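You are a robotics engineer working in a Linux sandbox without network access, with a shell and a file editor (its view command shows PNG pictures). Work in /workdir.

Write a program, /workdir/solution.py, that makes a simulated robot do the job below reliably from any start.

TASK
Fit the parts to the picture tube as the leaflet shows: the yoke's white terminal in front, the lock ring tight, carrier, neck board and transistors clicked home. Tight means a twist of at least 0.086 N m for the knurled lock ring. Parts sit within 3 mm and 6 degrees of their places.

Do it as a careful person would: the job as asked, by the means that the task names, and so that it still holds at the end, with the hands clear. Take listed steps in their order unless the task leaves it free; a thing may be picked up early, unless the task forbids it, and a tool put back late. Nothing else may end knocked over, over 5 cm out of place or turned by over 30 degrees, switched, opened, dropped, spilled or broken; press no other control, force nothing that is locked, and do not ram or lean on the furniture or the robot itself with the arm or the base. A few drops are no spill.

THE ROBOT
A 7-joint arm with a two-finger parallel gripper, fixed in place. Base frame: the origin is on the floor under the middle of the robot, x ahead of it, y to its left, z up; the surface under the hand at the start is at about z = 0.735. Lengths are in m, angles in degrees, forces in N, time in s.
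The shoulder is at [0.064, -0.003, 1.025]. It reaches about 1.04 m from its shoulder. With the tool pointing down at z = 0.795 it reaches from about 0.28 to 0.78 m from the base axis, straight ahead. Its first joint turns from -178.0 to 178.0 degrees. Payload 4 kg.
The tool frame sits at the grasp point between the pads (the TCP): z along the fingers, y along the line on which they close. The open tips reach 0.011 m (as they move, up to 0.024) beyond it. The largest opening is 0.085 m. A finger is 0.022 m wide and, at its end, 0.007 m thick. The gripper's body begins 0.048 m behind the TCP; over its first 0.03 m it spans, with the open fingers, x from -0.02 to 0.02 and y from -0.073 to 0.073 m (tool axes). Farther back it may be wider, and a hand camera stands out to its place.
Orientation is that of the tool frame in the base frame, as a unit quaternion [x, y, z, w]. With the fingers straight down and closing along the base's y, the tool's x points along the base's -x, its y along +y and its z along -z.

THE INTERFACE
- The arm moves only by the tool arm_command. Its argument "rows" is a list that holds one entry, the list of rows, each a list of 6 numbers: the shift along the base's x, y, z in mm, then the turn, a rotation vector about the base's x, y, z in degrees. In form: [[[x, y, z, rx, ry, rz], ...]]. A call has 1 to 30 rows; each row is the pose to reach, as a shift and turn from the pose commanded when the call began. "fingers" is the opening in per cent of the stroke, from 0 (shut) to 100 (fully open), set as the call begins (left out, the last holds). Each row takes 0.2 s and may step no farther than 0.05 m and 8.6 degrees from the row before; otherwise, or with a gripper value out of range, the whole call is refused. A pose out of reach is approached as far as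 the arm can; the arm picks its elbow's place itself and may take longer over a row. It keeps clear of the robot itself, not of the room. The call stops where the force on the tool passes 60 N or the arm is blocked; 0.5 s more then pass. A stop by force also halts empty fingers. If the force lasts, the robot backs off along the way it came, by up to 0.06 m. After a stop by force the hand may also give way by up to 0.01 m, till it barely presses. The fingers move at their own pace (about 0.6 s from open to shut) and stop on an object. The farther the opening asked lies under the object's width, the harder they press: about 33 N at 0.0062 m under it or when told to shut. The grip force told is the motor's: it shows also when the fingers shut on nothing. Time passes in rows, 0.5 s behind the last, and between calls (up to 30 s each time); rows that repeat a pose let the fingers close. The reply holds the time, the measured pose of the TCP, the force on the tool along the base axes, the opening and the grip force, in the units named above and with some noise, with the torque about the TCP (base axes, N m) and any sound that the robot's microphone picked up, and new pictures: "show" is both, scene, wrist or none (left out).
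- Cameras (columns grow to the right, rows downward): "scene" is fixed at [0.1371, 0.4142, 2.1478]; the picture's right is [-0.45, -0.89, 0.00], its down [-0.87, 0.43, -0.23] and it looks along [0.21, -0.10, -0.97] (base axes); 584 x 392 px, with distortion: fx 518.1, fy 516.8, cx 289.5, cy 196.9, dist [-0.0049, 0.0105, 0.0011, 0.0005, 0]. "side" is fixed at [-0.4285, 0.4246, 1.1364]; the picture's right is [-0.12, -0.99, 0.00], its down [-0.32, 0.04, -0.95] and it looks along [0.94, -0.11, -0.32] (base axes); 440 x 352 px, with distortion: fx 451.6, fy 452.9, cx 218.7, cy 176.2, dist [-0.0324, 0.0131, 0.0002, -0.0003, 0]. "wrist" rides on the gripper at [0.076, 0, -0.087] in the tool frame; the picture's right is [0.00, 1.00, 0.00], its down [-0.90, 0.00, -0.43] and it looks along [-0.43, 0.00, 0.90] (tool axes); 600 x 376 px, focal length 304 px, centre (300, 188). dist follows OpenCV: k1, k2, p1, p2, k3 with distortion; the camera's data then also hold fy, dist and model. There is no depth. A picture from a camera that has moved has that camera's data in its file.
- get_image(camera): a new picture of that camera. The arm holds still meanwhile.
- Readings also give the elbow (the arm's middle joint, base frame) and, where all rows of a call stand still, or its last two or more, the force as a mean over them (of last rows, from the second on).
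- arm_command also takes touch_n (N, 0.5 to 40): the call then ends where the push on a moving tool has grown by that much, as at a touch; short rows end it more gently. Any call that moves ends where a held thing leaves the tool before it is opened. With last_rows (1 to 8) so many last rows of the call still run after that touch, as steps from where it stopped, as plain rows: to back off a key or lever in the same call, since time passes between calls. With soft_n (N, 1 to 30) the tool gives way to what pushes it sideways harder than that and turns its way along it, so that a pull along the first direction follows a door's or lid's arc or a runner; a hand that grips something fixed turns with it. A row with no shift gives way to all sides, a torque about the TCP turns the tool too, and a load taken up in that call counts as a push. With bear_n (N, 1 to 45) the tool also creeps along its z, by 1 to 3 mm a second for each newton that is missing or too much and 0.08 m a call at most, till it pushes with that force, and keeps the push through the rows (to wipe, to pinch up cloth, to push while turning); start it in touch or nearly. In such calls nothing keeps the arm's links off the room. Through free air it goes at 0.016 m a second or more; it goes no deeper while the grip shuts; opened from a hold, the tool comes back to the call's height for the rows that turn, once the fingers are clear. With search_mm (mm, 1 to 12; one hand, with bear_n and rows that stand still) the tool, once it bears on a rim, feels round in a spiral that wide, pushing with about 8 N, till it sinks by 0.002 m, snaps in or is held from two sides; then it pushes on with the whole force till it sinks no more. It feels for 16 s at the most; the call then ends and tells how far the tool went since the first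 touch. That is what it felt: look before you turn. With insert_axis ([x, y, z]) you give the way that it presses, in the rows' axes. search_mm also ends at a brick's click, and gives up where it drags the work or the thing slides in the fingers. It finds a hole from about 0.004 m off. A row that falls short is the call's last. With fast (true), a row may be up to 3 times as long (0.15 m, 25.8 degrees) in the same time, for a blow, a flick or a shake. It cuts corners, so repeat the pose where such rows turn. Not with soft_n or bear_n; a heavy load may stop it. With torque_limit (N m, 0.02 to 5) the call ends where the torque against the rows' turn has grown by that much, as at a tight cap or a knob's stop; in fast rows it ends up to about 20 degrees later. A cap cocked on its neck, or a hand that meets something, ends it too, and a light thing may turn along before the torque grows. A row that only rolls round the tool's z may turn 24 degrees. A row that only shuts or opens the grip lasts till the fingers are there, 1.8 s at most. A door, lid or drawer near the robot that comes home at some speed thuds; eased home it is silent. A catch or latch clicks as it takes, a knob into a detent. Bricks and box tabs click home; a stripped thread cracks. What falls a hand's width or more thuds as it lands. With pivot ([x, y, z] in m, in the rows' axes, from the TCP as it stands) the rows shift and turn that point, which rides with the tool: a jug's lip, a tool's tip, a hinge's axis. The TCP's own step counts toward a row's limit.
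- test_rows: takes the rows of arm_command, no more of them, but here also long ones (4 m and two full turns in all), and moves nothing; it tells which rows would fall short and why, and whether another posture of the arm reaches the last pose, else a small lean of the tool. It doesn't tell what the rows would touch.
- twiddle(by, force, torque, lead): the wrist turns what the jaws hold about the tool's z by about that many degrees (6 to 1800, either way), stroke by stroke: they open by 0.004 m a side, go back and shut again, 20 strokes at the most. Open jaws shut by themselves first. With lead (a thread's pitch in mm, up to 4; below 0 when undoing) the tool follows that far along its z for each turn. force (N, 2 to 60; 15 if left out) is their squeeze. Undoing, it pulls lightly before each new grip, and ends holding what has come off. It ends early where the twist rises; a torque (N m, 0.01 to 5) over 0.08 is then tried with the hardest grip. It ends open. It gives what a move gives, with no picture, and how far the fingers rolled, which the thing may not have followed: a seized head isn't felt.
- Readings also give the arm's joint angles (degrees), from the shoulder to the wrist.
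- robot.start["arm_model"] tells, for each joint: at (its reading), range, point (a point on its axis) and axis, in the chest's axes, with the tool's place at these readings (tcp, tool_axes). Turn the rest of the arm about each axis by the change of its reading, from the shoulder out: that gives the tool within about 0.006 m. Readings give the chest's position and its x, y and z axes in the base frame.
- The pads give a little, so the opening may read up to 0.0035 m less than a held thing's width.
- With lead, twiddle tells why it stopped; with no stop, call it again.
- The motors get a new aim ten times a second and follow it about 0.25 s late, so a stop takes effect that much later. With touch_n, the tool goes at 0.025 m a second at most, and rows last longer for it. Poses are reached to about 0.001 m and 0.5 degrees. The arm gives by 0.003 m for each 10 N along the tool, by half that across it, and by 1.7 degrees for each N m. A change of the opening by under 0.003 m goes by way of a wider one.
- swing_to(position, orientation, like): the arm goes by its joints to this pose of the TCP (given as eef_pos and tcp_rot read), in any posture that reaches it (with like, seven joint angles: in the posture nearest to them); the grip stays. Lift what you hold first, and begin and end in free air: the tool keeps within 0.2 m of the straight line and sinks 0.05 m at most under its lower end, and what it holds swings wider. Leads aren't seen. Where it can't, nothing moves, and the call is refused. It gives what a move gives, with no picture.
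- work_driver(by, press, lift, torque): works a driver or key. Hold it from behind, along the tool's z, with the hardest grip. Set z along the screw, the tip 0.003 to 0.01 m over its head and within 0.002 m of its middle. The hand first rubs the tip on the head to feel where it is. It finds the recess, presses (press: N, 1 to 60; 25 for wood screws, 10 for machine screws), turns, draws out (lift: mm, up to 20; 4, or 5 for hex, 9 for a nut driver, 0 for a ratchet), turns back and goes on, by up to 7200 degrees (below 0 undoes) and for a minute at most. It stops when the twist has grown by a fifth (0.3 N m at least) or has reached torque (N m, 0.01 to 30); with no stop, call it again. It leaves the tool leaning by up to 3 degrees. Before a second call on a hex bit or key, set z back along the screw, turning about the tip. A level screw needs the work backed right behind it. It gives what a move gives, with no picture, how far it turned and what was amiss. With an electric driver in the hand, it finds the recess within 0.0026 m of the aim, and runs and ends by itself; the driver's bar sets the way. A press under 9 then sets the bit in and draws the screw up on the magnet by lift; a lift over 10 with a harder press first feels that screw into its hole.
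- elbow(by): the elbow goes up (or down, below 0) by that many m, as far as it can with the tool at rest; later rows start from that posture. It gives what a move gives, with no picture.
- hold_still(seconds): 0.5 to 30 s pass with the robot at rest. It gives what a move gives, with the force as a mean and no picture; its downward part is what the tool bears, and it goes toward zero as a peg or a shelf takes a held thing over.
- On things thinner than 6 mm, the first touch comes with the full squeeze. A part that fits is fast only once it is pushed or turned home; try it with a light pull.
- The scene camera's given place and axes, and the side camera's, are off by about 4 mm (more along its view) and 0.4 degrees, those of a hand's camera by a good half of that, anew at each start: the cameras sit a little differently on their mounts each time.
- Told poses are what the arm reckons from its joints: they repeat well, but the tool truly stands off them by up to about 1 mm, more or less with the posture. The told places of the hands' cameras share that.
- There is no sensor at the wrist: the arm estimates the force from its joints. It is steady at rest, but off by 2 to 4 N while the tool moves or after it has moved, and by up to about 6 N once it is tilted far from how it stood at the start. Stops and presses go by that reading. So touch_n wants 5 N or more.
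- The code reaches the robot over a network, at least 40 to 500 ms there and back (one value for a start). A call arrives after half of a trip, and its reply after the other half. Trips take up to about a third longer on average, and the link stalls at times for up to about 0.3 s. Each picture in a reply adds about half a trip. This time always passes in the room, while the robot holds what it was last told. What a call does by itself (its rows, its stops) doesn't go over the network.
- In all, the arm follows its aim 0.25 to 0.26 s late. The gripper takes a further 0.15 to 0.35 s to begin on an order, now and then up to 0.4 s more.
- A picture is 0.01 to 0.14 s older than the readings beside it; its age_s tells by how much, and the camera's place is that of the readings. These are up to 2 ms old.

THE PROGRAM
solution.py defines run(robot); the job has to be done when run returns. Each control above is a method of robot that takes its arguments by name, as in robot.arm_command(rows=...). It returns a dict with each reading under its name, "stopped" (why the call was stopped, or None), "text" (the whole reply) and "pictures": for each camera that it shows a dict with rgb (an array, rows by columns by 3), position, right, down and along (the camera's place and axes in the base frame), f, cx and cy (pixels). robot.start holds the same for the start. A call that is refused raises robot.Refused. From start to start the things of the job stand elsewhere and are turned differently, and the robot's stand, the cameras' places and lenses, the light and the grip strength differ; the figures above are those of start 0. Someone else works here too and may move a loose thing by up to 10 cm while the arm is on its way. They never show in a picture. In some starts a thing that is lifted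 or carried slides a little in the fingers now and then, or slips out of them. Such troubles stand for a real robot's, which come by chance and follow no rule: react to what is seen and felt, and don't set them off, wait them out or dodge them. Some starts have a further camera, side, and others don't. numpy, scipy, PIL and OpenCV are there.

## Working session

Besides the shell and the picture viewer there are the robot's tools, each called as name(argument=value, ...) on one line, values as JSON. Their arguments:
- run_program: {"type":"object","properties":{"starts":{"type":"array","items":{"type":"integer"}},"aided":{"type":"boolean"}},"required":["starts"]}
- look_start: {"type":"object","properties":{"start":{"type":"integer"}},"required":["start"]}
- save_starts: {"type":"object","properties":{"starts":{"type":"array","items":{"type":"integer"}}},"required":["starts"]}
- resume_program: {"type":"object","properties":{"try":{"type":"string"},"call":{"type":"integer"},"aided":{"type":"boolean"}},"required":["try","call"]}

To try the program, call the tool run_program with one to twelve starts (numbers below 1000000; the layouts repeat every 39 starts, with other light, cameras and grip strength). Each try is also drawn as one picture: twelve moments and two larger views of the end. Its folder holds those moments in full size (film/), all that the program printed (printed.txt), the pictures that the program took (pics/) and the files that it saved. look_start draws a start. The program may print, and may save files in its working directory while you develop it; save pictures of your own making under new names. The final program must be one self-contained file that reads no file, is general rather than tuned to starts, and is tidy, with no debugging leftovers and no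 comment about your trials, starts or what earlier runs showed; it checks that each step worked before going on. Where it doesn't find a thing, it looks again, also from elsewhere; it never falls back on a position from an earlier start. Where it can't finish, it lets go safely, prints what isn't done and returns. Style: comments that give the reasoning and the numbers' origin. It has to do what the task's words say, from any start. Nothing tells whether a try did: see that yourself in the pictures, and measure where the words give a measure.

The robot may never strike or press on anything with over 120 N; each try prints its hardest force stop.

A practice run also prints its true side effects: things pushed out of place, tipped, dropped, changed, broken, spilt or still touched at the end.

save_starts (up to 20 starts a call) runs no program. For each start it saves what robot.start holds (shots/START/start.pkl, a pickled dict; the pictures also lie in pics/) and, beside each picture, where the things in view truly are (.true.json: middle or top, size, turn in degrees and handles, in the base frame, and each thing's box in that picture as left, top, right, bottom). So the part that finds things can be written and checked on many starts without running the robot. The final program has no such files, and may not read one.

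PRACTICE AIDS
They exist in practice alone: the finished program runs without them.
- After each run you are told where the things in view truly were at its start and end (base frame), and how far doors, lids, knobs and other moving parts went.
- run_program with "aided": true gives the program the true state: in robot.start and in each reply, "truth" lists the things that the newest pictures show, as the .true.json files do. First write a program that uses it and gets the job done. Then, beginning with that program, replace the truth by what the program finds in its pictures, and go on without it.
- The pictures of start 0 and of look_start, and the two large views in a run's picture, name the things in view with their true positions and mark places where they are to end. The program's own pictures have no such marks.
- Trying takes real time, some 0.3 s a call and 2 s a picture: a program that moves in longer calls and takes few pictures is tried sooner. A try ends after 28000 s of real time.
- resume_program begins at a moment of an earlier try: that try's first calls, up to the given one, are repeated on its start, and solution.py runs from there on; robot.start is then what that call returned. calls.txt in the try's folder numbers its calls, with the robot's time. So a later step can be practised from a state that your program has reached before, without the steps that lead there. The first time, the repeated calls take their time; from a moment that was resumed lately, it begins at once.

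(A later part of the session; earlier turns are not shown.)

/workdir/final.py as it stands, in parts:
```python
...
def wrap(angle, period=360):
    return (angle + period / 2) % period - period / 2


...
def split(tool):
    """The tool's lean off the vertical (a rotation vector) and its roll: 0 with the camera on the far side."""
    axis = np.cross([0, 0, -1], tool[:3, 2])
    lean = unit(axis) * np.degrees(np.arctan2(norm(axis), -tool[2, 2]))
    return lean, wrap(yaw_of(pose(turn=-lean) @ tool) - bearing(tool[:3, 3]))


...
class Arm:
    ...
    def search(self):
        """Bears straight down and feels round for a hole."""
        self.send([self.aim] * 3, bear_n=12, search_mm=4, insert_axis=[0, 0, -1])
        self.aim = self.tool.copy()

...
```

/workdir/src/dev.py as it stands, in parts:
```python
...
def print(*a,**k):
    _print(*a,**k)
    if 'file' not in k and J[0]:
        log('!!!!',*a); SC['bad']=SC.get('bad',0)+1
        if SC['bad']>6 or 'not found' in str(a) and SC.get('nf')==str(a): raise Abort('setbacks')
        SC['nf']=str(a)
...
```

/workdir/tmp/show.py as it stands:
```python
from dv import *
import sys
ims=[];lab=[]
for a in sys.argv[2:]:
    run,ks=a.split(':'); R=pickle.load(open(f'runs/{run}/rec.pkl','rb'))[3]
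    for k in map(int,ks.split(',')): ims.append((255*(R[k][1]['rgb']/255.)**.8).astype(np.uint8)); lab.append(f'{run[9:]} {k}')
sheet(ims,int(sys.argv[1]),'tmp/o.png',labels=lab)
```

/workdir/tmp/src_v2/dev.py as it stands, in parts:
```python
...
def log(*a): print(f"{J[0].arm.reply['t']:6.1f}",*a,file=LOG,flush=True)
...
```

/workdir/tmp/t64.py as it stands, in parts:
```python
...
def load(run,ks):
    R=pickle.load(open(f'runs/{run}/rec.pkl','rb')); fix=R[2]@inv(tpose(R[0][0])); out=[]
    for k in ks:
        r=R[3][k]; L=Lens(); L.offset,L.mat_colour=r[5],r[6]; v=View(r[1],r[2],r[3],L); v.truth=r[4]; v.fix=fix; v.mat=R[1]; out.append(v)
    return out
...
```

run_program(starts=[196,198,202,204,209,213,217,221], aided=true)

```text
start 196: the program ran to its end; ended at 964 s after 301 calls; force stops 0; side effects: none; picture: runs/040_start196/film.png
truly, at the start (base frame, m): picture tube middle [0.456, 0.322, 0.848], turned -45.0 degrees; deflection yoke middle [0.531, 0.135, 0.769], turned -80.0 degrees; yoke clamp middle [0.651, 0.22, 0.751], turned -132.0 degrees; black magnet ring middle [0.261, 0.565, 0.765], turned -45.0 degrees; black magnet ring middle [0.247, 0.452, 0.765], turned -45.0 degrees; white spacer ring middle [0.148, 0.551, 0.765], turned -45.0 degrees; red magnet ring middle [0.36, 0.467, 0.765], turned -45.0 degrees; red magnet ring middle [0.197, 0.501, 0.765], turned -45.0 degrees; white spacer ring middle [0.311, 0.516, 0.765], turned -45.0 degrees; blue magnet ring middle [0.297, 0.403, 0.765], turned -45.0 degrees; blue magnet ring middle [0.211, 0.615, 0.765], turned -45.0 degrees; ring carrier middle [0.604, 0.091, 0.767], turned -45.0 degrees; knurled lock ring middle [0.678, 0.165, 0.751], turned -45.0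 degrees; neck board middle [0.747, 0.097, 0.757], turned -45.0 degrees; red gun transistor middle [0.693, 0.042, 0.765], turned -45.0 degrees; green gun transistor middle [0.639, -0.012, 0.765], turned -45.0 degrees
truly, at the end (base frame, m): picture tube middle [0.457, 0.322, 0.848], turned -45.0 degrees; deflection yoke middle [0.457, 0.323, 0.861], turned -45.0 degrees; yoke clamp middle [0.459, 0.32, 0.889], turned -45.0 degrees; black magnet ring middle [0.457, 0.323, 0.9], turned -44.0 degrees; black magnet ring middle [0.456, 0.323, 0.903], turned -44.0 degrees; white spacer ring middle [0.456, 0.323, 0.915], turned -46.0 degrees; red magnet ring middle [0.456, 0.323, 0.912], turned -45.0 degrees; red magnet ring middle [0.456, 0.323, 0.909], turned -45.0 degrees; white spacer ring middle [0.456, 0.323, 0.906], turned -44.0 degrees; blue magnet ring middle [0.456, 0.323, 0.92], turned -45.0 degrees; blue magnet ring middle [0.457, 0.323, 0.918], turned -46.0 degrees; ring carrier middle [0.457, 0.322, 0.915], turned -45.0 degrees; knurled lock ring middle [0.457, 0.322, 0.927], turned -66.0 degrees; neck board middle [0.457, 0.322, 0.953], turned -45.0 degrees; red gun transistor middle [0.437, 0.333, 0.968], turned -45.0 degrees; green gun transistor middle [0.452, 0.318, 0.968], turned -43.0 degrees

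start 198: the program ran to its end; ended at 1112 s after 362 calls; force stops 0; side effects: none; picture: runs/040_start198/film.png
truly, at the start (base frame, m): picture tube middle [0.455, 0.324, 0.848], turned -45.0 degrees; deflection yoke middle [0.531, 0.137, 0.769], turned -80.0 degrees; yoke clamp middle [0.564, -0.032, 0.751], turned 126.0 degrees; black magnet ring middle [0.259, 0.566, 0.765], turned -45.0 degrees; black magnet ring middle [0.246, 0.453, 0.765], turned -45.0 degrees; white spacer ring middle [0.146, 0.552, 0.765], turned -45.0 degrees; red magnet ring middle [0.359, 0.468, 0.765], turned -45.0 degrees; red magnet ring middle [0.196, 0.502, 0.765], turned -45.0 degrees; white spacer ring middle [0.309, 0.517, 0.765], turned -45.0 degrees; blue magnet ring middle [0.296, 0.404, 0.765], turned -45.0 degrees; blue magnet ring middle [0.209, 0.616, 0.765], turned -45.0 degrees; ring carrier middle [0.604, 0.093, 0.767], turned -45.0 degrees; knurled lock ring middle [0.678, 0.167, 0.751], turned -45.0 degrees; neck board middle [0.76, 0.111, 0.757], turned -10.0 degrees; red gun transistor middle [0.693, 0.044, 0.765], turned -45.0 degrees; green gun transistor middle [0.639, -0.01, 0.765], turned -45.0 degrees
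truly, at the end (base frame, m): picture tube middle [0.455, 0.324, 0.848], turned -45.0 degrees; deflection yoke middle [0.456, 0.324, 0.861], turned -45.0 degrees; yoke clamp middle [0.458, 0.321, 0.889], turned -46.0 degrees; black magnet ring middle [0.455, 0.324, 0.9], turned -49.0 degrees; black magnet ring middle [0.455, 0.324, 0.903], turned -45.0 degrees; white spacer ring middle [0.456, 0.323, 0.906], turned -45.0 degrees; red magnet ring middle [0.455, 0.324, 0.912], turned -45.0 degrees; red magnet ring middle [0.456, 0.323, 0.909], turned -45.0 degrees; white spacer ring middle [0.455, 0.324, 0.915], turned -45.0 degrees; blue magnet ring middle [0.456, 0.324, 0.918], turned -45.0 degrees; blue magnet ring middle [0.455, 0.324, 0.921], turned -46.0 degrees; ring carrier middle [0.455, 0.324, 0.915], turned -45.0 degrees; knurled lock ring middle [0.455, 0.324, 0.927], turned -56.0 degrees; neck board middle [0.455, 0.324, 0.953], turned -45.0 degrees; red gun transistor middle [0.436, 0.335, 0.968], turned 135.0 degrees; green gun transistor middle [0.451, 0.32, 0.968], turned -45.0 degrees
lock ring: dropped on purpose
red transistor: dropped on purpose

start 202: the program ran to its end; ended at 1184 s after 366 calls; force stops 0; side effects: none; picture: runs/040_start202/film.png
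truly, at the start (base frame, m): picture tube middle [0.514, 0.415, 0.848], turned -45.0 degrees; deflection yoke middle [0.588, 0.228, 0.769], turned -80.0 degrees; yoke clamp middle [0.682, 0.29, 0.751], turned 88.0 degrees; black magnet ring middle [0.319, 0.659, 0.765], turned -45.0 degrees; black magnet ring middle [0.305, 0.546, 0.765], turned -45.0 degrees; white spacer ring middle [0.206, 0.645, 0.765], turned -45.0 degrees; red magnet ring middle [0.418, 0.56, 0.765], turned -45.0 degrees; red magnet ring middle [0.256, 0.595, 0.765], turned -45.0 degrees; white spacer ring middle [0.369, 0.61, 0.765], turned -45.0 degrees; blue magnet ring middle [0.355, 0.497, 0.765], turned -45.0 degrees; blue magnet ring middle [0.27, 0.709, 0.765], turned -45.0 degrees; ring carrier middle [0.661, 0.183, 0.767], turned -45.0 degrees; knurled lock ring middle [0.735, 0.258, 0.751], turned -45.0 degrees; neck board middle [0.807, 0.217, 0.757], turned 102.0 degrees; red gun transistor middle [0.749, 0.135, 0.765], turned -45.0 degrees; green gun transistor middle [0.696, 0.081, 0.765], turned -45.0 degrees
truly, at the end (base frame, m): picture tube middle [0.514, 0.416, 0.848], turned -45.0 degrees; deflection yoke middle [0.514, 0.416, 0.861], turned -45.0 degrees; yoke clamp middle [0.516, 0.413, 0.889], turned -46.0 degrees; black magnet ring middle [0.514, 0.416, 0.9], turned -45.0 degrees; black magnet ring middle [0.514, 0.416, 0.903], turned -42.0 degrees; white spacer ring middle [0.514, 0.415, 0.906], turned -45.0 degrees; red magnet ring middle [0.514, 0.416, 0.912], turned -45.0 degrees; red magnet ring middle [0.514, 0.415, 0.909], turned -45.0 degrees; white spacer ring middle [0.514, 0.416, 0.915], turned -30.0 degrees; blue magnet ring middle [0.514, 0.416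, 0.921], turned -46.0 degrees; blue magnet ring middle [0.514, 0.416, 0.918], turned -46.0 degrees; ring carrier middle [0.514, 0.416, 0.915], turned -45.0 degrees; knurled lock ring middle [0.514, 0.416, 0.927], turned -56.0 degrees; neck board middle [0.514, 0.416, 0.953], turned -45.0 degrees; red gun transistor middle [0.494, 0.427, 0.968], turned -45.0 degrees; green gun transistor middle [0.509, 0.412, 0.968], turned -41.0 degrees
clamp: dropped on purpose
neck board: it needs a new grip
blue transistor: dropped on purpose
blue transistor: it needs a new grip

start 204: the program ran to its end; ended at 1139 s after 319 calls; force stops 0; side effects: none; picture: runs/040_start204/film.png
truly, at the start (base frame, m): picture tube middle [0.479, 0.38, 0.848], turned -45.0 degrees; deflection yoke middle [0.553, 0.193, 0.769], turned -80.0 degrees; yoke clamp middle [0.619, 0.311, 0.751], turned 53.0 degrees; black magnet ring middle [0.284, 0.624, 0.765], turned -45.0 degrees; black magnet ring middle [0.27, 0.511, 0.765], turned -45.0 degrees; white spacer ring middle [0.171, 0.61, 0.765], turned -45.0 degrees; red magnet ring middle [0.383, 0.525, 0.765], turned -45.0 degrees; red magnet ring middle [0.22, 0.56, 0.765], turned -45.0 degrees; white spacer ring middle [0.334, 0.574, 0.765], turned -45.0 degrees; blue magnet ring middle [0.319, 0.461, 0.765], turned -45.0 degrees; blue magnet ring middle [0.234, 0.673, 0.765], turned -45.0 degrees; ring carrier middle [0.626, 0.148, 0.767], turned -45.0 degrees; knurled lock ring middle [0.69, 0.232, 0.751], turned -134.0 degrees; neck board middle [0.769, 0.154, 0.757], turned -45.0 degrees; red gun transistor middle [0.714, 0.099, 0.765], turned -45.0 degrees; green gun transistor middle [0.66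, 0.046, 0.765], turned -45.0 degrees
truly, at the end (base frame, m): picture tube middle [0.479, 0.38, 0.848], turned -45.0 degrees; deflection yoke middle [0.479, 0.38, 0.861], turned -45.0 degrees; yoke clamp middle [0.481, 0.378, 0.889], turned -45.0 degrees; black magnet ring middle [0.479, 0.38, 0.9], turned -45.0 degrees; black magnet ring middle [0.479, 0.38, 0.903], turned -46.0 degrees; white spacer ring middle [0.479, 0.38, 0.906], turned -64.0 degrees; red magnet ring middle [0.479, 0.38, 0.909], turned -45.0 degrees; red magnet ring middle [0.479, 0.38, 0.912], turned -46.0 degrees; white spacer ring middle [0.479, 0.38, 0.915], turned -45.0 degrees; blue magnet ring middle [0.479, 0.38, 0.921], turned -45.0 degrees; blue magnet ring middle [0.479, 0.38, 0.918], turned -45.0 degrees; ring carrier middle [0.479, 0.38, 0.915], turned -45.0 degrees; knurled lock ring middle [0.479, 0.38, 0.927], turned -146.0 degrees; neck board middle [0.479, 0.38, 0.953], turned -45.0 degrees; red gun transistor middle [0.459, 0.391, 0.968], turned -45.0 degrees; green gun transistor middle [0.474, 0.376, 0.968], turned -45.0 degrees
clamp: the fingers did not close on it
red transistor: dropped on purpose
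blue transistor: dropped on purpose
blue transistor: it was not found
blue transistor: it was not found
ABORT setbacks

start 209: the program ran to its end; ended at 925 s after 344 calls; force stops 0; side effects: none; picture: runs/040_start209/film.png
truly, at the start (base frame, m): picture tube middle [0.553, 0.364, 0.848], turned -45.0 degrees; deflection yoke middle [0.628, 0.177, 0.769], turned -80.0 degrees; yoke clamp middle [0.759, 0.288, 0.751], turned -169.0 degrees; black magnet ring middle [0.358, 0.607, 0.765], turned -45.0 degrees; black magnet ring middle [0.344, 0.494, 0.765], turned -45.0 degrees; white spacer ring middle [0.244, 0.593, 0.765], turned -45.0 degrees; red magnet ring middle [0.457, 0.509, 0.765], turned -45.0 degrees; red magnet ring middle [0.294, 0.543, 0.765], turned -45.0 degrees; white spacer ring middle [0.407, 0.558, 0.765], turned -45.0 degrees; blue magnet ring middle [0.394, 0.445, 0.765], turned -45.0 degrees; blue magnet ring middle [0.308, 0.657, 0.765], turned -45.0 degrees; ring carrier middle [0.701, 0.133, 0.767], turned -45.0 degrees; knurled lock ring middle [0.775, 0.207, 0.751], turned -45.0 degrees; neck board middle [0.844, 0.139, 0.757], turned -45.0 degrees; red gun transistor middle [0.79, 0.084, 0.765], turned -45.0 degrees; green gun transistor middle [0.736, 0.03, 0.765], turned -45.0 degrees
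truly, at the end (base frame, m): picture tube middle [0.553, 0.364, 0.848], turned -45.0 degrees; deflection yoke middle [0.553, 0.364, 0.861], turned -44.0 degrees; yoke clamp middle [0.555, 0.361, 0.889], turned -46.0 degrees; black magnet ring middle [0.553, 0.364, 0.9], turned -44.0 degrees; black magnet ring middle [0.553, 0.364, 0.903], turned -45.0 degrees; white spacer ring middle [0.553, 0.364, 0.906], turned -57.0 degrees; red magnet ring middle [0.553, 0.365, 0.912], turned -43.0 degrees; red magnet ring middle [0.553, 0.365, 0.909], turned -44.0 degrees; white spacer ring middle [0.553, 0.364, 0.915], turned -44.0 degrees; blue magnet ring middle [0.553, 0.364, 0.918], turned -44.0 degrees; blue magnet ring middle [0.553, 0.364, 0.921], turned -44.0 degrees; ring carrier middle [0.553, 0.364, 0.915], turned -34.0 degrees; knurled lock ring middle [0.553, 0.364, 0.927], turned -60.0 degrees; neck board middle [0.553, 0.364, 0.953], turned -45.0 degrees; red gun transistor middle [0.533, 0.375, 0.968], turned -45.0 degrees; green gun transistor middle [0.549, 0.36, 0.968], turned -44.0 degrees
clamp: dropped on purpose
neck board: dropped on purpose

start 213: the program ran to its end; ended at 1000 s after 315 calls; force stops 0; side effects: none; picture: runs/040_start213/film.png
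truly, at the start (base frame, m): picture tube middle [0.534, 0.382, 0.848], turned -45.0 degrees; deflection yoke middle [0.609, 0.195, 0.769], turned -80.0 degrees; yoke clamp middle [0.686, 0.33, 0.751], turned 18.0 degrees; black magnet ring middle [0.338, 0.624, 0.765], turned -45.0 degrees; black magnet ring middle [0.325, 0.511, 0.765], turned -45.0 degrees; white spacer ring middle [0.225, 0.61, 0.765], turned -45.0 degrees; red magnet ring middle [0.438, 0.526, 0.765], turned -45.0 degrees; red magnet ring middle [0.275, 0.561, 0.765], turned -45.0 degrees; white spacer ring middle [0.388, 0.575, 0.765], turned -45.0 degrees; blue magnet ring middle [0.375, 0.462, 0.765], turned -45.0 degrees; blue magnet ring middle [0.289, 0.674, 0.765], turned -45.0 degrees; ring carrier middle [0.682, 0.15, 0.767], turned -45.0 degrees; knurled lock ring middle [0.756, 0.225, 0.751], turned -45.0 degrees; neck board middle [0.844, 0.156, 0.757], turned -21.0 degrees; red gun transistor middle [0.771, 0.102, 0.765], turned -45.0 degrees; green gun transistor middle [0.717, 0.048, 0.765], turned -45.0 degrees
truly, at the end (base frame, m): picture tube middle [0.534, 0.382, 0.848], turned -45.0 degrees; deflection yoke middle [0.534, 0.382, 0.861], turned -45.0 degrees; yoke clamp middle [0.536, 0.379, 0.889], turned -44.0 degrees; black magnet ring middle [0.534, 0.382, 0.9], turned -45.0 degrees; black magnet ring middle [0.534, 0.382, 0.903], turned -45.0 degrees; white spacer ring middle [0.534, 0.382, 0.906], turned -45.0 degrees; red magnet ring middle [0.534, 0.382, 0.909], turned -45.0 degrees; white spacer ring middle [0.534, 0.381, 0.915], turned -27.0 degrees; blue magnet ring middle [0.534, 0.382, 0.921], turned -45.0 degrees; blue magnet ring middle [0.534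, 0.382, 0.918], turned -45.0 degrees; ring carrier middle [0.534, 0.382, 0.915], turned -44.0 degrees; knurled lock ring middle [0.534, 0.382, 0.927], turned -57.0 degrees; neck board middle [0.534, 0.382, 0.953], turned -45.0 degrees; red gun transistor middle [0.515, 0.393, 0.968], turned -45.0 degrees; green gun transistor middle [0.53, 0.378, 0.968], turned -45.0 degrees; blue gun transistor middle [0.545, 0.362, 0.968], turned -45.0 degrees
clamp: dropped on purpose

start 217: the program ran to its end; ended at 845 s after 295 calls; force stops 0; side effects: none; picture: runs/040_start217/film.png
truly, at the start (base frame, m): picture tube middle [0.479, 0.451, 0.848], turned -45.0 degrees; deflection yoke middle [0.553, 0.263, 0.769], turned -80.0 degrees; yoke clamp middle [0.68, 0.371, 0.751], turned -152.0 degrees; black magnet ring middle [0.284, 0.694, 0.765], turned -45.0 degrees; black magnet ring middle [0.27, 0.581, 0.765], turned -45.0 degrees; white spacer ring middle [0.171, 0.68, 0.765], turned -45.0 degrees; red magnet ring middle [0.383, 0.596, 0.765], turned -45.0 degrees; red magnet ring middle [0.22, 0.631, 0.765], turned -45.0 degrees; white spacer ring middle [0.333, 0.645, 0.765], turned -45.0 degrees; blue magnet ring middle [0.319, 0.532, 0.765], turned -45.0 degrees; blue magnet ring middle [0.234, 0.744, 0.765], turned -45.0 degrees; ring carrier middle [0.626, 0.219, 0.767], turned -45.0 degrees; knurled lock ring middle [0.7, 0.293, 0.751], turned -45.0 degrees; neck board middle [0.769, 0.224, 0.757], turned -45.0 degrees; red gun transistor middle [0.714, 0.17, 0.765], turned -45.0 degrees; green gun transistor middle [0.66, 0.116, 0.765], turned -45.0 degrees
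truly, at the end (base frame, m): picture tube middle [0.479, 0.451, 0.848], turned -45.0 degrees; deflection yoke middle [0.478, 0.451, 0.861], turned -45.0 degrees; yoke clamp middle [0.481, 0.448, 0.889], turned -45.0 degrees; black magnet ring middle [0.479, 0.451, 0.9], turned -45.0 degrees; black magnet ring middle [0.478, 0.451, 0.903], turned -45.0 degrees; white spacer ring middle [0.479, 0.451, 0.906], turned -45.0 degrees; red magnet ring middle [0.479, 0.451, 0.912], turned -45.0 degrees; red magnet ring middle [0.478, 0.451, 0.909], turned -45.0 degrees; white spacer ring middle [0.479, 0.451, 0.915], turned -45.0 degrees; blue magnet ring middle [0.479, 0.451, 0.921], turned -45.0 degrees; blue magnet ring middle [0.479, 0.451, 0.918], turned -45.0 degrees; ring carrier middle [0.479, 0.451, 0.915], turned -45.0 degrees; knurled lock ring middle [0.479, 0.451, 0.927], turned -57.0 degrees; neck board middle [0.479, 0.451, 0.953], turned -45.0 degrees; red gun transistor middle [0.458, 0.462, 0.968], turned -45.0 degrees; green gun transistor middle [0.474, 0.447, 0.968], turned -44.0 degrees

start 221: the program ran to its end; ended at 1130 s after 368 calls; force stops 0; side effects: none; picture: runs/040_start221/film.png
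truly, at the start (base frame, m): picture tube middle [0.507, -0.02, 0.848], turned -90.0 degrees; deflection yoke middle [0.427, -0.205, 0.769], turned -125.0 degrees; yoke clamp middle [0.588, -0.204, 0.751], turned -18.0 degrees; black magnet ring middle [0.542, 0.29, 0.765], turned -90.0 degrees; black magnet ring middle [0.452, 0.22, 0.765], turned -90.0 degrees; white spacer ring middle [0.452, 0.36, 0.765], turned -90.0 degrees; red magnet ring middle [0.542, 0.15, 0.765], turned -90.0 degrees; red magnet ring middle [0.452, 0.29, 0.765], turned -90.0 degrees; white spacer ring middle [0.542, 0.22, 0.765], turned -90.0 degrees; blue magnet ring middle [0.452, 0.15, 0.765], turned -90.0 degrees; blue magnet ring middle [0.542, 0.36, 0.765], turned -90.0 degrees; ring carrier middle [0.447, -0.288, 0.767], turned -90.0 degrees; knurled lock ring middle [0.552, -0.288, 0.751], turned -90.0 degrees; neck board middle [0.565, -0.403, 0.757], turned 53.0 degrees; red gun transistor middle [0.475, -0.385, 0.765], turned -90.0 degrees; green gun transistor middle [0.399, -0.385, 0.765], turned -90.0 degrees
truly, at the end (base frame, m): picture tube middle [0.507, -0.02, 0.848], turned -90.0 degrees; deflection yoke middle [0.507, -0.021, 0.861], turned -90.0 degrees; yoke clamp middle [0.508, -0.024, 0.889], turned -90.0 degrees; black magnet ring middle [0.507, -0.02, 0.9], turned -90.0 degrees; black magnet ring middle [0.507, -0.019, 0.903], turned -90.0 degrees; white spacer ring middle [0.507, -0.02, 0.906], turned -129.0 degrees; red magnet ring middle [0.507, -0.019, 0.912], turned -90.0 degrees; red magnet ring middle [0.508, -0.02, 0.909], turned -87.0 degrees; white spacer ring middle [0.507, -0.02, 0.915], turned -90.0 degrees; blue magnet ring middle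 [0.508, -0.02, 0.921], turned -91.0 degrees; blue magnet ring middle [0.508, -0.02, 0.918], turned -92.0 degrees; ring carrier middle [0.507, -0.02, 0.915], turned -90.0 degrees; knurled lock ring middle [0.507, -0.02, 0.927], turned -102.0 degrees; neck board middle [0.507, -0.02, 0.953], turned -90.0 degrees; red gun transistor middle [0.501, 0.002, 0.968], turned -90.0 degrees; green gun transistor middle [0.501, -0.02, 0.968], turned -90.0 degrees
carrier: dropped on purpose
white spacer: dropped on purpose
lock ring: dropped on purpose
```

```bash
cd /workdir; sed -n '/== blue transistor/,$p' runs/040_start204/log.txt | cut -c1-170; echo; sed -n '/== clamp/,/== carrier/p' runs/040_start204/log.txt | cut -c1-170; echo; sed -n '/== black/,/== white/p' runs/040_start198/log.txt | head -30 | cut -c1-170; echo;  sed -n '/== green/,/== blue/p' runs/040_start202/log.txt | cut -c1-170
```

```text
 963.3 == blue transistor
 963.3   plan c6 w12 lean 0 roll -51 inpart [ 0.   0.  36.3] y-0.0 t0.0 0.0s
 968.9   locate#76 1 10 [363.9 -70.1 751.3] y-1.4 t0.0 0.6 [0.61, 0.23, 0.49, 0.21, 0.32, 0.24] 
 968.9   plan c0 w12 lean 0 roll -53 inpart [ 0.   0.  36.3] y-0.0 t0.0 0.1s
 990.2   fetched w 12.0 J [ 24  61  42  60 -39  71 -32]
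 995.7      > heard: thud
 995.7   DROPPED 0.89 [  23.    -6.8 1030. ] y-0.3 t179.7
 998.3 !!!! blue transistor: dropped on purpose
 998.3   release w 0.0 at - F [-1.5, 0.1, 0.1]
1007.2     track [-0.  -0.1  0. ] y-0.2 t0.0 [0.52]
1007.2   inspect#77 False None [0.07, 0.07] 
1022.7   swing J [  6  27   2  70 -19  64  47]
1024.0 stock: missing ['blue transistor'] 45s
1061.1 !!!! blue transistor: it was not found
1101.8 stock: missing ['blue transistor'] 64s
1139.0 !!!! blue transistor: it was not found
1139.0 end; real 2278

 106.1 == clamp
 106.1   plan c6 w34 lean 0 roll 22 inpart [ 0.   0.  24.8] y0.0 t0.0 0.0s
 113.3   locate#12 1 10 [148.9  46.8 746.2] y98.0 t0.0 0.55 [0.56, 0.56, 0.45, 0.51, 0.28, 0.39] ERR[0.6 0.2 0.2] y0.0 truetilt 0
 113.3     turn 1 0 lead 5.9
 113.3   plan c0 w34 lean 0 roll 24 inpart [-0.   0.  24.8] y0.0 t0.0 0.0s
 126.0   release w 0.0 at - F [-0.1, -0.4, 0.1]
 129.3 !!!! clamp: the fingers did not close on it
 146.1   swing J [  5  27   2  70 -20  64  47]
 147.3 stock: missing [] 18s
 147.3   plan c2 w34 lean 0 roll 29 inpart [-0.  -0.  24.8] y-0.0 t0.0 0.0s
 170.2   locate#16 1 10 [146.9 -34.9 746.1] y105.0 t0.0 0.53 [0.52, 0.53, 0.45, 0.51, 0.44, 0.49] ERR[ 0.4 -0.3  0.1] y1.0 truetilt 0
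 170.2     turn 1 0 lead 3.9
 170.2   plan c0 w34 lean 0 roll 33 inpart [ 0.  -0.  24.8] y-0.0 t0.0 0.0s
 183.4   fetched w 32.5 J [28 49  2 81 -2 50 35]
 191.1     turn 1 0 lead 5.6
 191.1   in_hand#17 True change [-1.4 -1.1 -0.1] y-0.0 t0.7 [0.52, 0.52] ERR[0.1 0.2 0. ] y0.1 truetilt 0
 200.0     turn 1 0 lead 5.7
 200.0   in_hand#18 True change [-0.2 -0.2  0.1] y-0.0 t0.8 [0.44, 0.43] ERR[0.4 0.1 0.4] y0.1 truetilt 1
 200.0   release w 32.5 at [-0.4  0.1  0.4] y0.1 t0.6 F [-0.1, 0.4, 0.9]
 204.6     turn 1 1 lead 2.1
 212.8     turn 2 1 lead 4.5
 212.8   inspect#20 True [-0.  0. -0.] y1.0 t0.0 [0.45, 0.51] ERR[0.1 0.7 0. ] y1.0 truetilt 0
 212.8 == carrier

 208.7 == black magnet ring
 208.7   plan c0 w42 lean 0 roll -26 inpart [-0.  -0.  19.1] y90.0 t0.0 0.0s
 213.7   locate#23 1 10 [-309.9   34.5  764.2] y0.1 t0.0 0.68 [0.67, 0.68] ERR[-0.2  2.   0.2] y0.1 truetilt 0
 213.7     turn 1 0 lead 15.4
 213.7   plan c0 w42 lean 0 roll -25 inpart [ 0.   0.  19.1] y90.0 t0.0 0.0s
 226.6   fetched w 42.0 J [ 67  53  -7  69   6  58 -29]
 231.3     turn 1 0 lead 11.6
 231.3   in_hand#24 True change [ 0.1 -1.5 -0.1] y-0.0 t0.7 [0.7, 0.7] ERR[-0.5 -0.1 -0.1] y-0.1 truetilt 1
 244.4     turn 1 0 lead 6.4
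 244.4   in_hand#25 True change [-0.2  0.6 -0. ] y-0.0 t0.1 [0.62, 0.62] ERR[-0.4 -0.5  0.2] y-0.1 truetilt 0
 244.4   release w 42.0 at [0.3 0.2 5.2] y-0.1 t0.3 F [-0.8, -0.3, -0.1]
 250.0     turn 1 -4 lead 4.8
 250.0   inspect#26 True [ 0. -0.  0.] y-4.0 t0.0 [0.57, 0.59] ERR[-0.  0. -0.] y-0.0 truetilt 0
 250.0 == black magnet ring
 250.0   plan c0 w42 lean 0 roll -23 inpart [-0.   0.  19.1] y90.0 t0.0 0.0s
 254.8   locate#27 1 10 [-239.7  -55.3  764.1] y0.1 t0.0 0.67 [0.65, 0.67] ERR[-0.7  1.3  0.1] y0.1 truetilt 0
 254.8     turn 1 0 lead 15.8
 254.8   plan c0 w42 lean 0 roll -22 inpart [ 0.  -0.  19.1] y90.0 t0.0 0.0s
 266.6   fetched w 42.0 J [ 63  41  -8  96   8  43 -29]
 271.1     turn 1 0 lead 12.4
 271.1   in_hand#28 True change [-0.  -1.2 -0.1] y0.0 t1.1 [0.69, 0.69] ERR[-0.1  0.1  0.8] y-0.3 truetilt 1
 283.7     turn 1 -1 lead 6.8
 283.7   in_hand#29 True change [ 0.3  0.  -0. ] y-1.0 t0.1 [0.63, 0.63] ERR[0.1 0.1 1. ] y-0.8 truetilt 1
 283.7   release w 42.0 at [0.1 0.1 5. ] y-0.8 t0.3 F [-0.7, 0.3, 1.9]
 288.8     turn 1 -1 lead 3.7
 288.8   inspect#30 True [ 0. -0.  0.] y-1.0 t0.0 [0.58, 0.6] ERR[-0.  0.  0.] y-1.0 truetilt 0
 288.8 == white spacer

 822.8 == green transistor
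 822.8   plan c6 w12 lean 0 roll 126 inpart [ 0.   0.  36.3] y180.0 t0.0 0.1s
 832.4   locate#68 1 10 [ 365.6 -107.4  751.3] y0.7 t0.0 0.55 [0.58, 0.18, 0.58, 0.18, 0.6, 0.36] ERR[ 0.4 -1.1 -0.7] y0.6 truetilt 0
 832.4   plan c0 w12 lean 0 roll 128 inpart [ 0.   0.  36.3] y180.0 t0.0 0.1s
 852.6   fetched w 12.0 J [ -2  60 -25  56  23  68 116]
 857.2   in_hand#69 True change [-0.2  1.1  0. ] y-1.2 t0.1 [0.47, 0.5] ERR[ 1.8 -0.  -1. ] y-1.4 truetilt 1
 857.2     track [0.7 0.4 0. ] y0.2 t0.0 [0.65]
 865.1      > heard: snap
 865.1     lag [ 0.3 -0.4  3. ] shift [  0.    0.  -21.8]
 866.5     lag [ 0.4 -0.5  9.9] shift [ 0.   0.  -7.5]
 866.5   release w 12.0 at [-0.1  0.2 -1.1] y-0.1 t0.4 F [-0.5, -2.1, 14.3]
 874.7     track [-0.4  0.   0. ] y-0.2 t0.0 [0.63]
 874.7   inspect#70 True [0. 0. 0.] y1.4 t0.0 [0.65, 0.65] ERR[ 0.2 -0.2 -0.5] y0.4 truetilt 0
 874.7 == blue transistor
```

View /workdir/runs/040_start204/film.png

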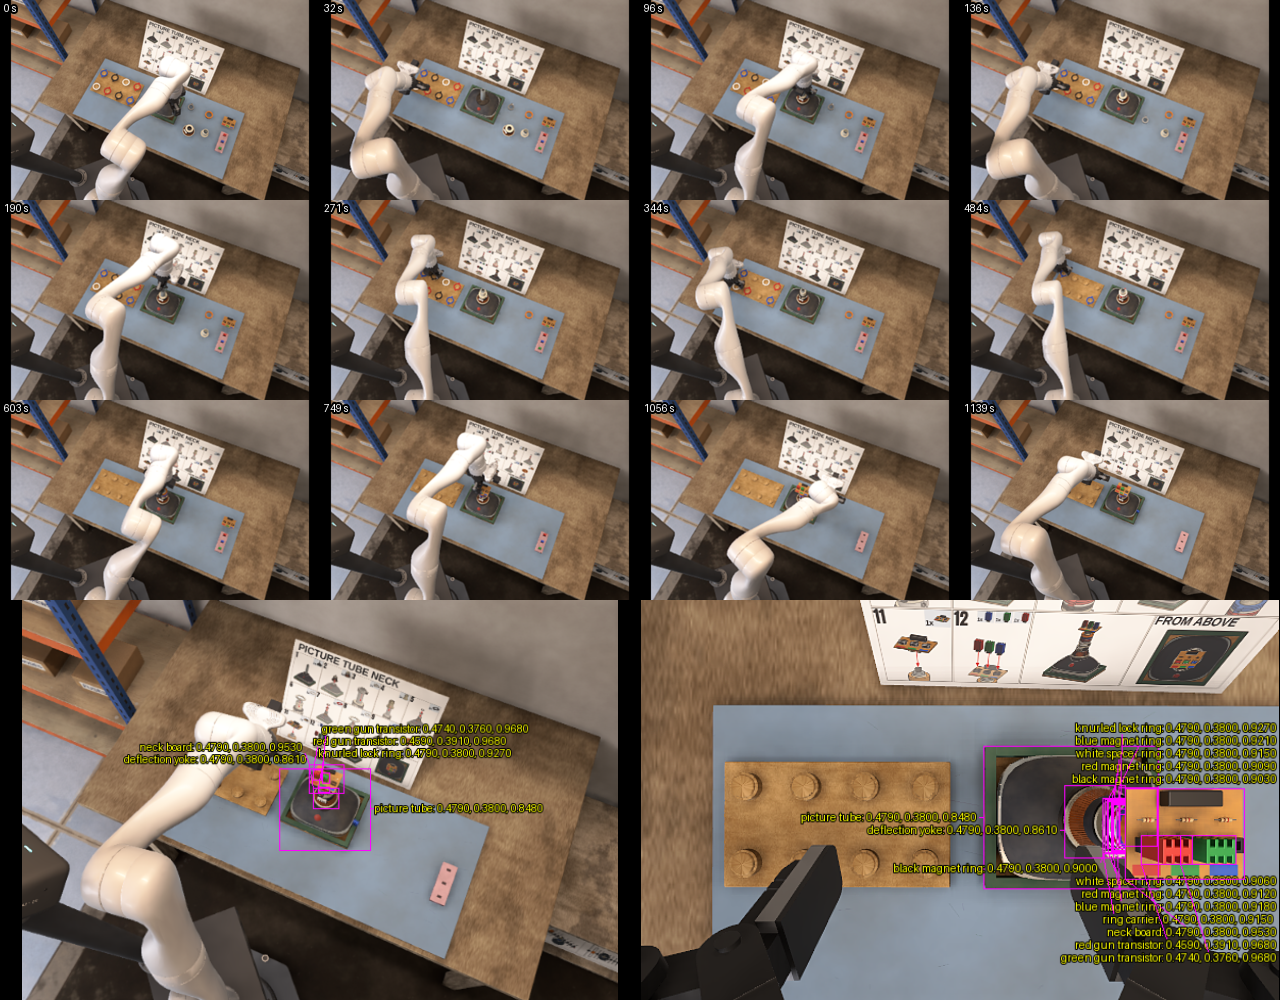

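```bash
cd /workdir; ./py tmp/show.py 2 040_start204:78,79,80,81,82,83
```

```text
(no output)
```

View /workdir/tmp/o.png

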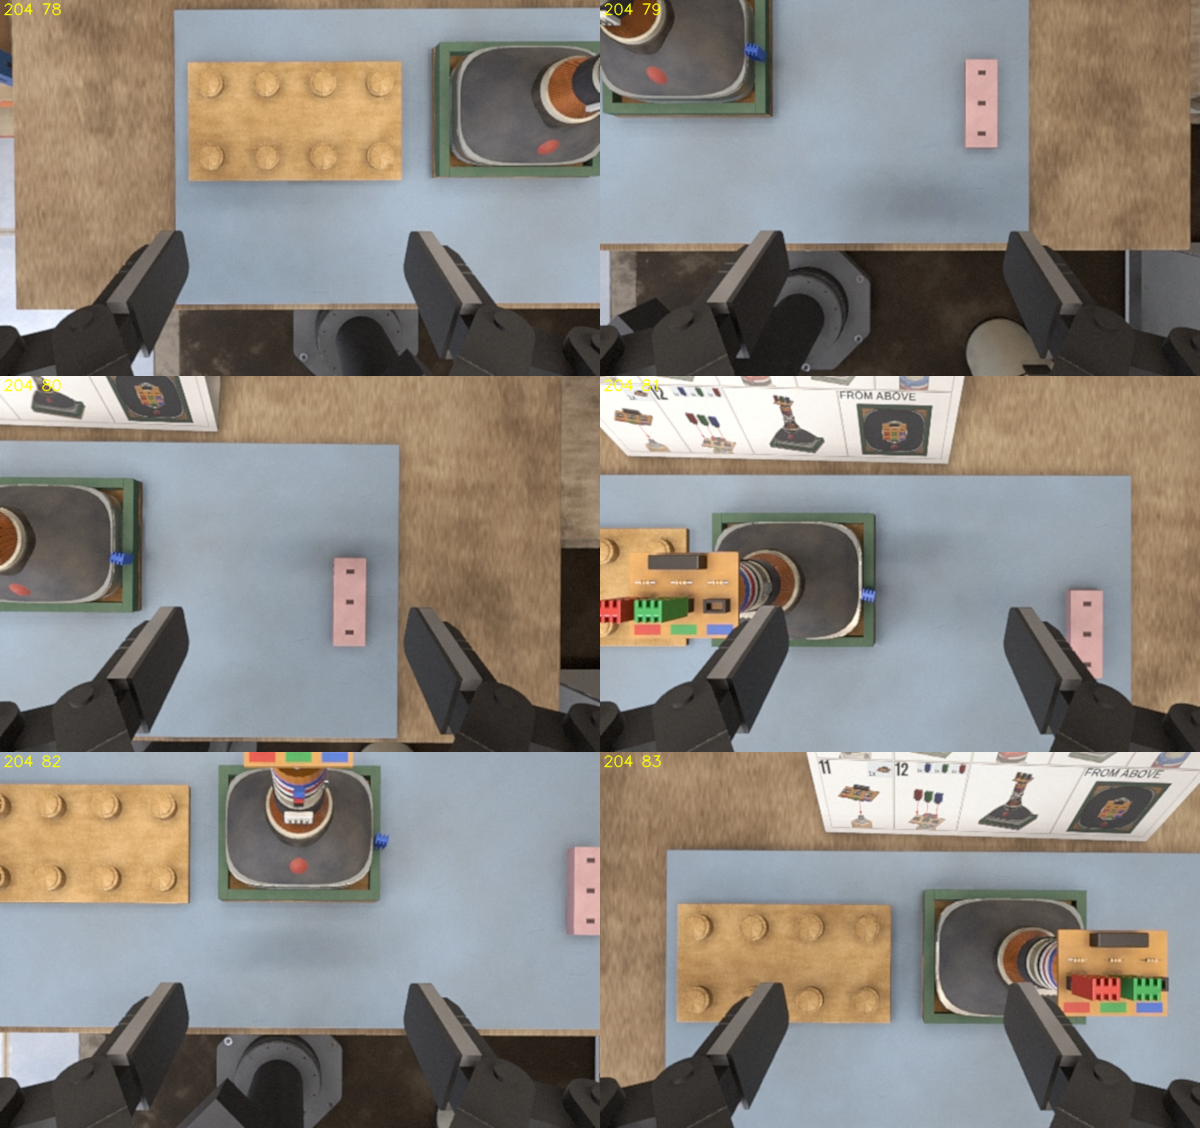

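```bash
cd /workdir; cat > tmp/e.py <<'P'
import glob,re,pickle,numpy as np
from final import wrap
from collections import Counter
me=[];tr=[];fin=[];chg=[];pos=[]
for d in sorted(glob.glob('runs/02[46]_*')+glob.glob('runs/03[025]_*')+glob.glob('runs/04*')):
    try: truth,mat,tube,R=pickle.load(open(d+'/rec.pkl','rb'))[:4]
    except Exception: continue
    if not truth: continue
    cur=''
    for l in open(d+'/log.txt'):
        if '==' in l: cur=l.split('==')[1].strip()
        m=re.search(r'inspect#\d+ (\w+) \[.*?\] y(\S+) .*ERR\[.*\] y(\S+)',l)
        if m and cur and ('magnet' in cur or cur in('yoke','clamp') or 'transistor' in cur):
            y=float(m[2]); y=wrap(y,180); e=float(m[3]); me.append((cur.split()[-1],m[1],y,e,d))
    seen={}
    for r in R:
        T=r[4] or []; tu=[t for t in T if 'tube' in t['name']]
        for t in T:
            if tu and np.hypot(*(np.array(t['centre'])-tu[0]['centre'])[:2])<.006 and ('magnet' in t['name'] or 'yoke' in t['name']) and r[0]=='inspect' and t['centre'][2]<.923:
                seen.setdefault((t['name'],round((t['centre'][2]-.9)/.003) if 'magnet' in t['name'] else 0),[]).append((r[7]['n'],wrap(t['yaw']-tu[0]['yaw'],180)))
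    for k,v in seen.items():
        fin.append(abs(v[-1][1]))
        if abs(v[-1][1]-v[0][1])>=2 or abs(v[-1][1])>=3:
            u=[v[0]]+[b for a,b in zip(v,v[1:]) if a[1]!=b[1]]; print(d[5:],k,u)
print('final',sorted(Counter(fin).items()))
for k in ('ring','yoke','clamp','transistor'):
    print(k,'meas',sorted(Counter(int(round(abs(m[2]))) for m in me if m[0]==k).items()),'err',sorted(Counter(int(round(abs(m[3]))) for m in me if m[0]==k).items()))
P
./py tmp/e.py
```

```text
024_start58 ('yoke clamp', 0) [(1, -3.0)]
024_start67 ('yoke clamp', 0) [(1, 4.0)]
024_start67 ('black magnet ring', 1) [(4, 3.0)]
026_start45 ('black magnet ring', 0) [(3, 0.0), (4, -11.0), (4, -12.0)]
026_start45 ('black magnet ring', 1) [(4, 13.0), (4, 1.0)]
040_start198 ('black magnet ring', 0) [(3, -4.0)]
040_start202 ('black magnet ring', 1) [(4, 3.0)]
040_start221 ('red magnet ring', 3) [(6, 3.0)]
final [(0.0, 179), (1.0, 70), (2.0, 11), (3.0, 4), (4.0, 2), (12.0, 1)]
ring meas [(0, 146), (1, 45), (2, 3), (3, 2), (4, 1), (13, 1)] err [(0, 154), (1, 43), (2, 1)]
yoke meas [(0, 33), (1, 6), (6, 3)] err [(0, 27), (1, 8), (152, 2), (160, 2), (161, 2), (167, 1)]
clamp meas [(0, 15), (1, 14), (2, 5), (4, 1)] err [(0, 19), (1, 13), (2, 3)]
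transistor meas [(0, 39), (1, 17)] err [(0, 45), (1, 11)]
```

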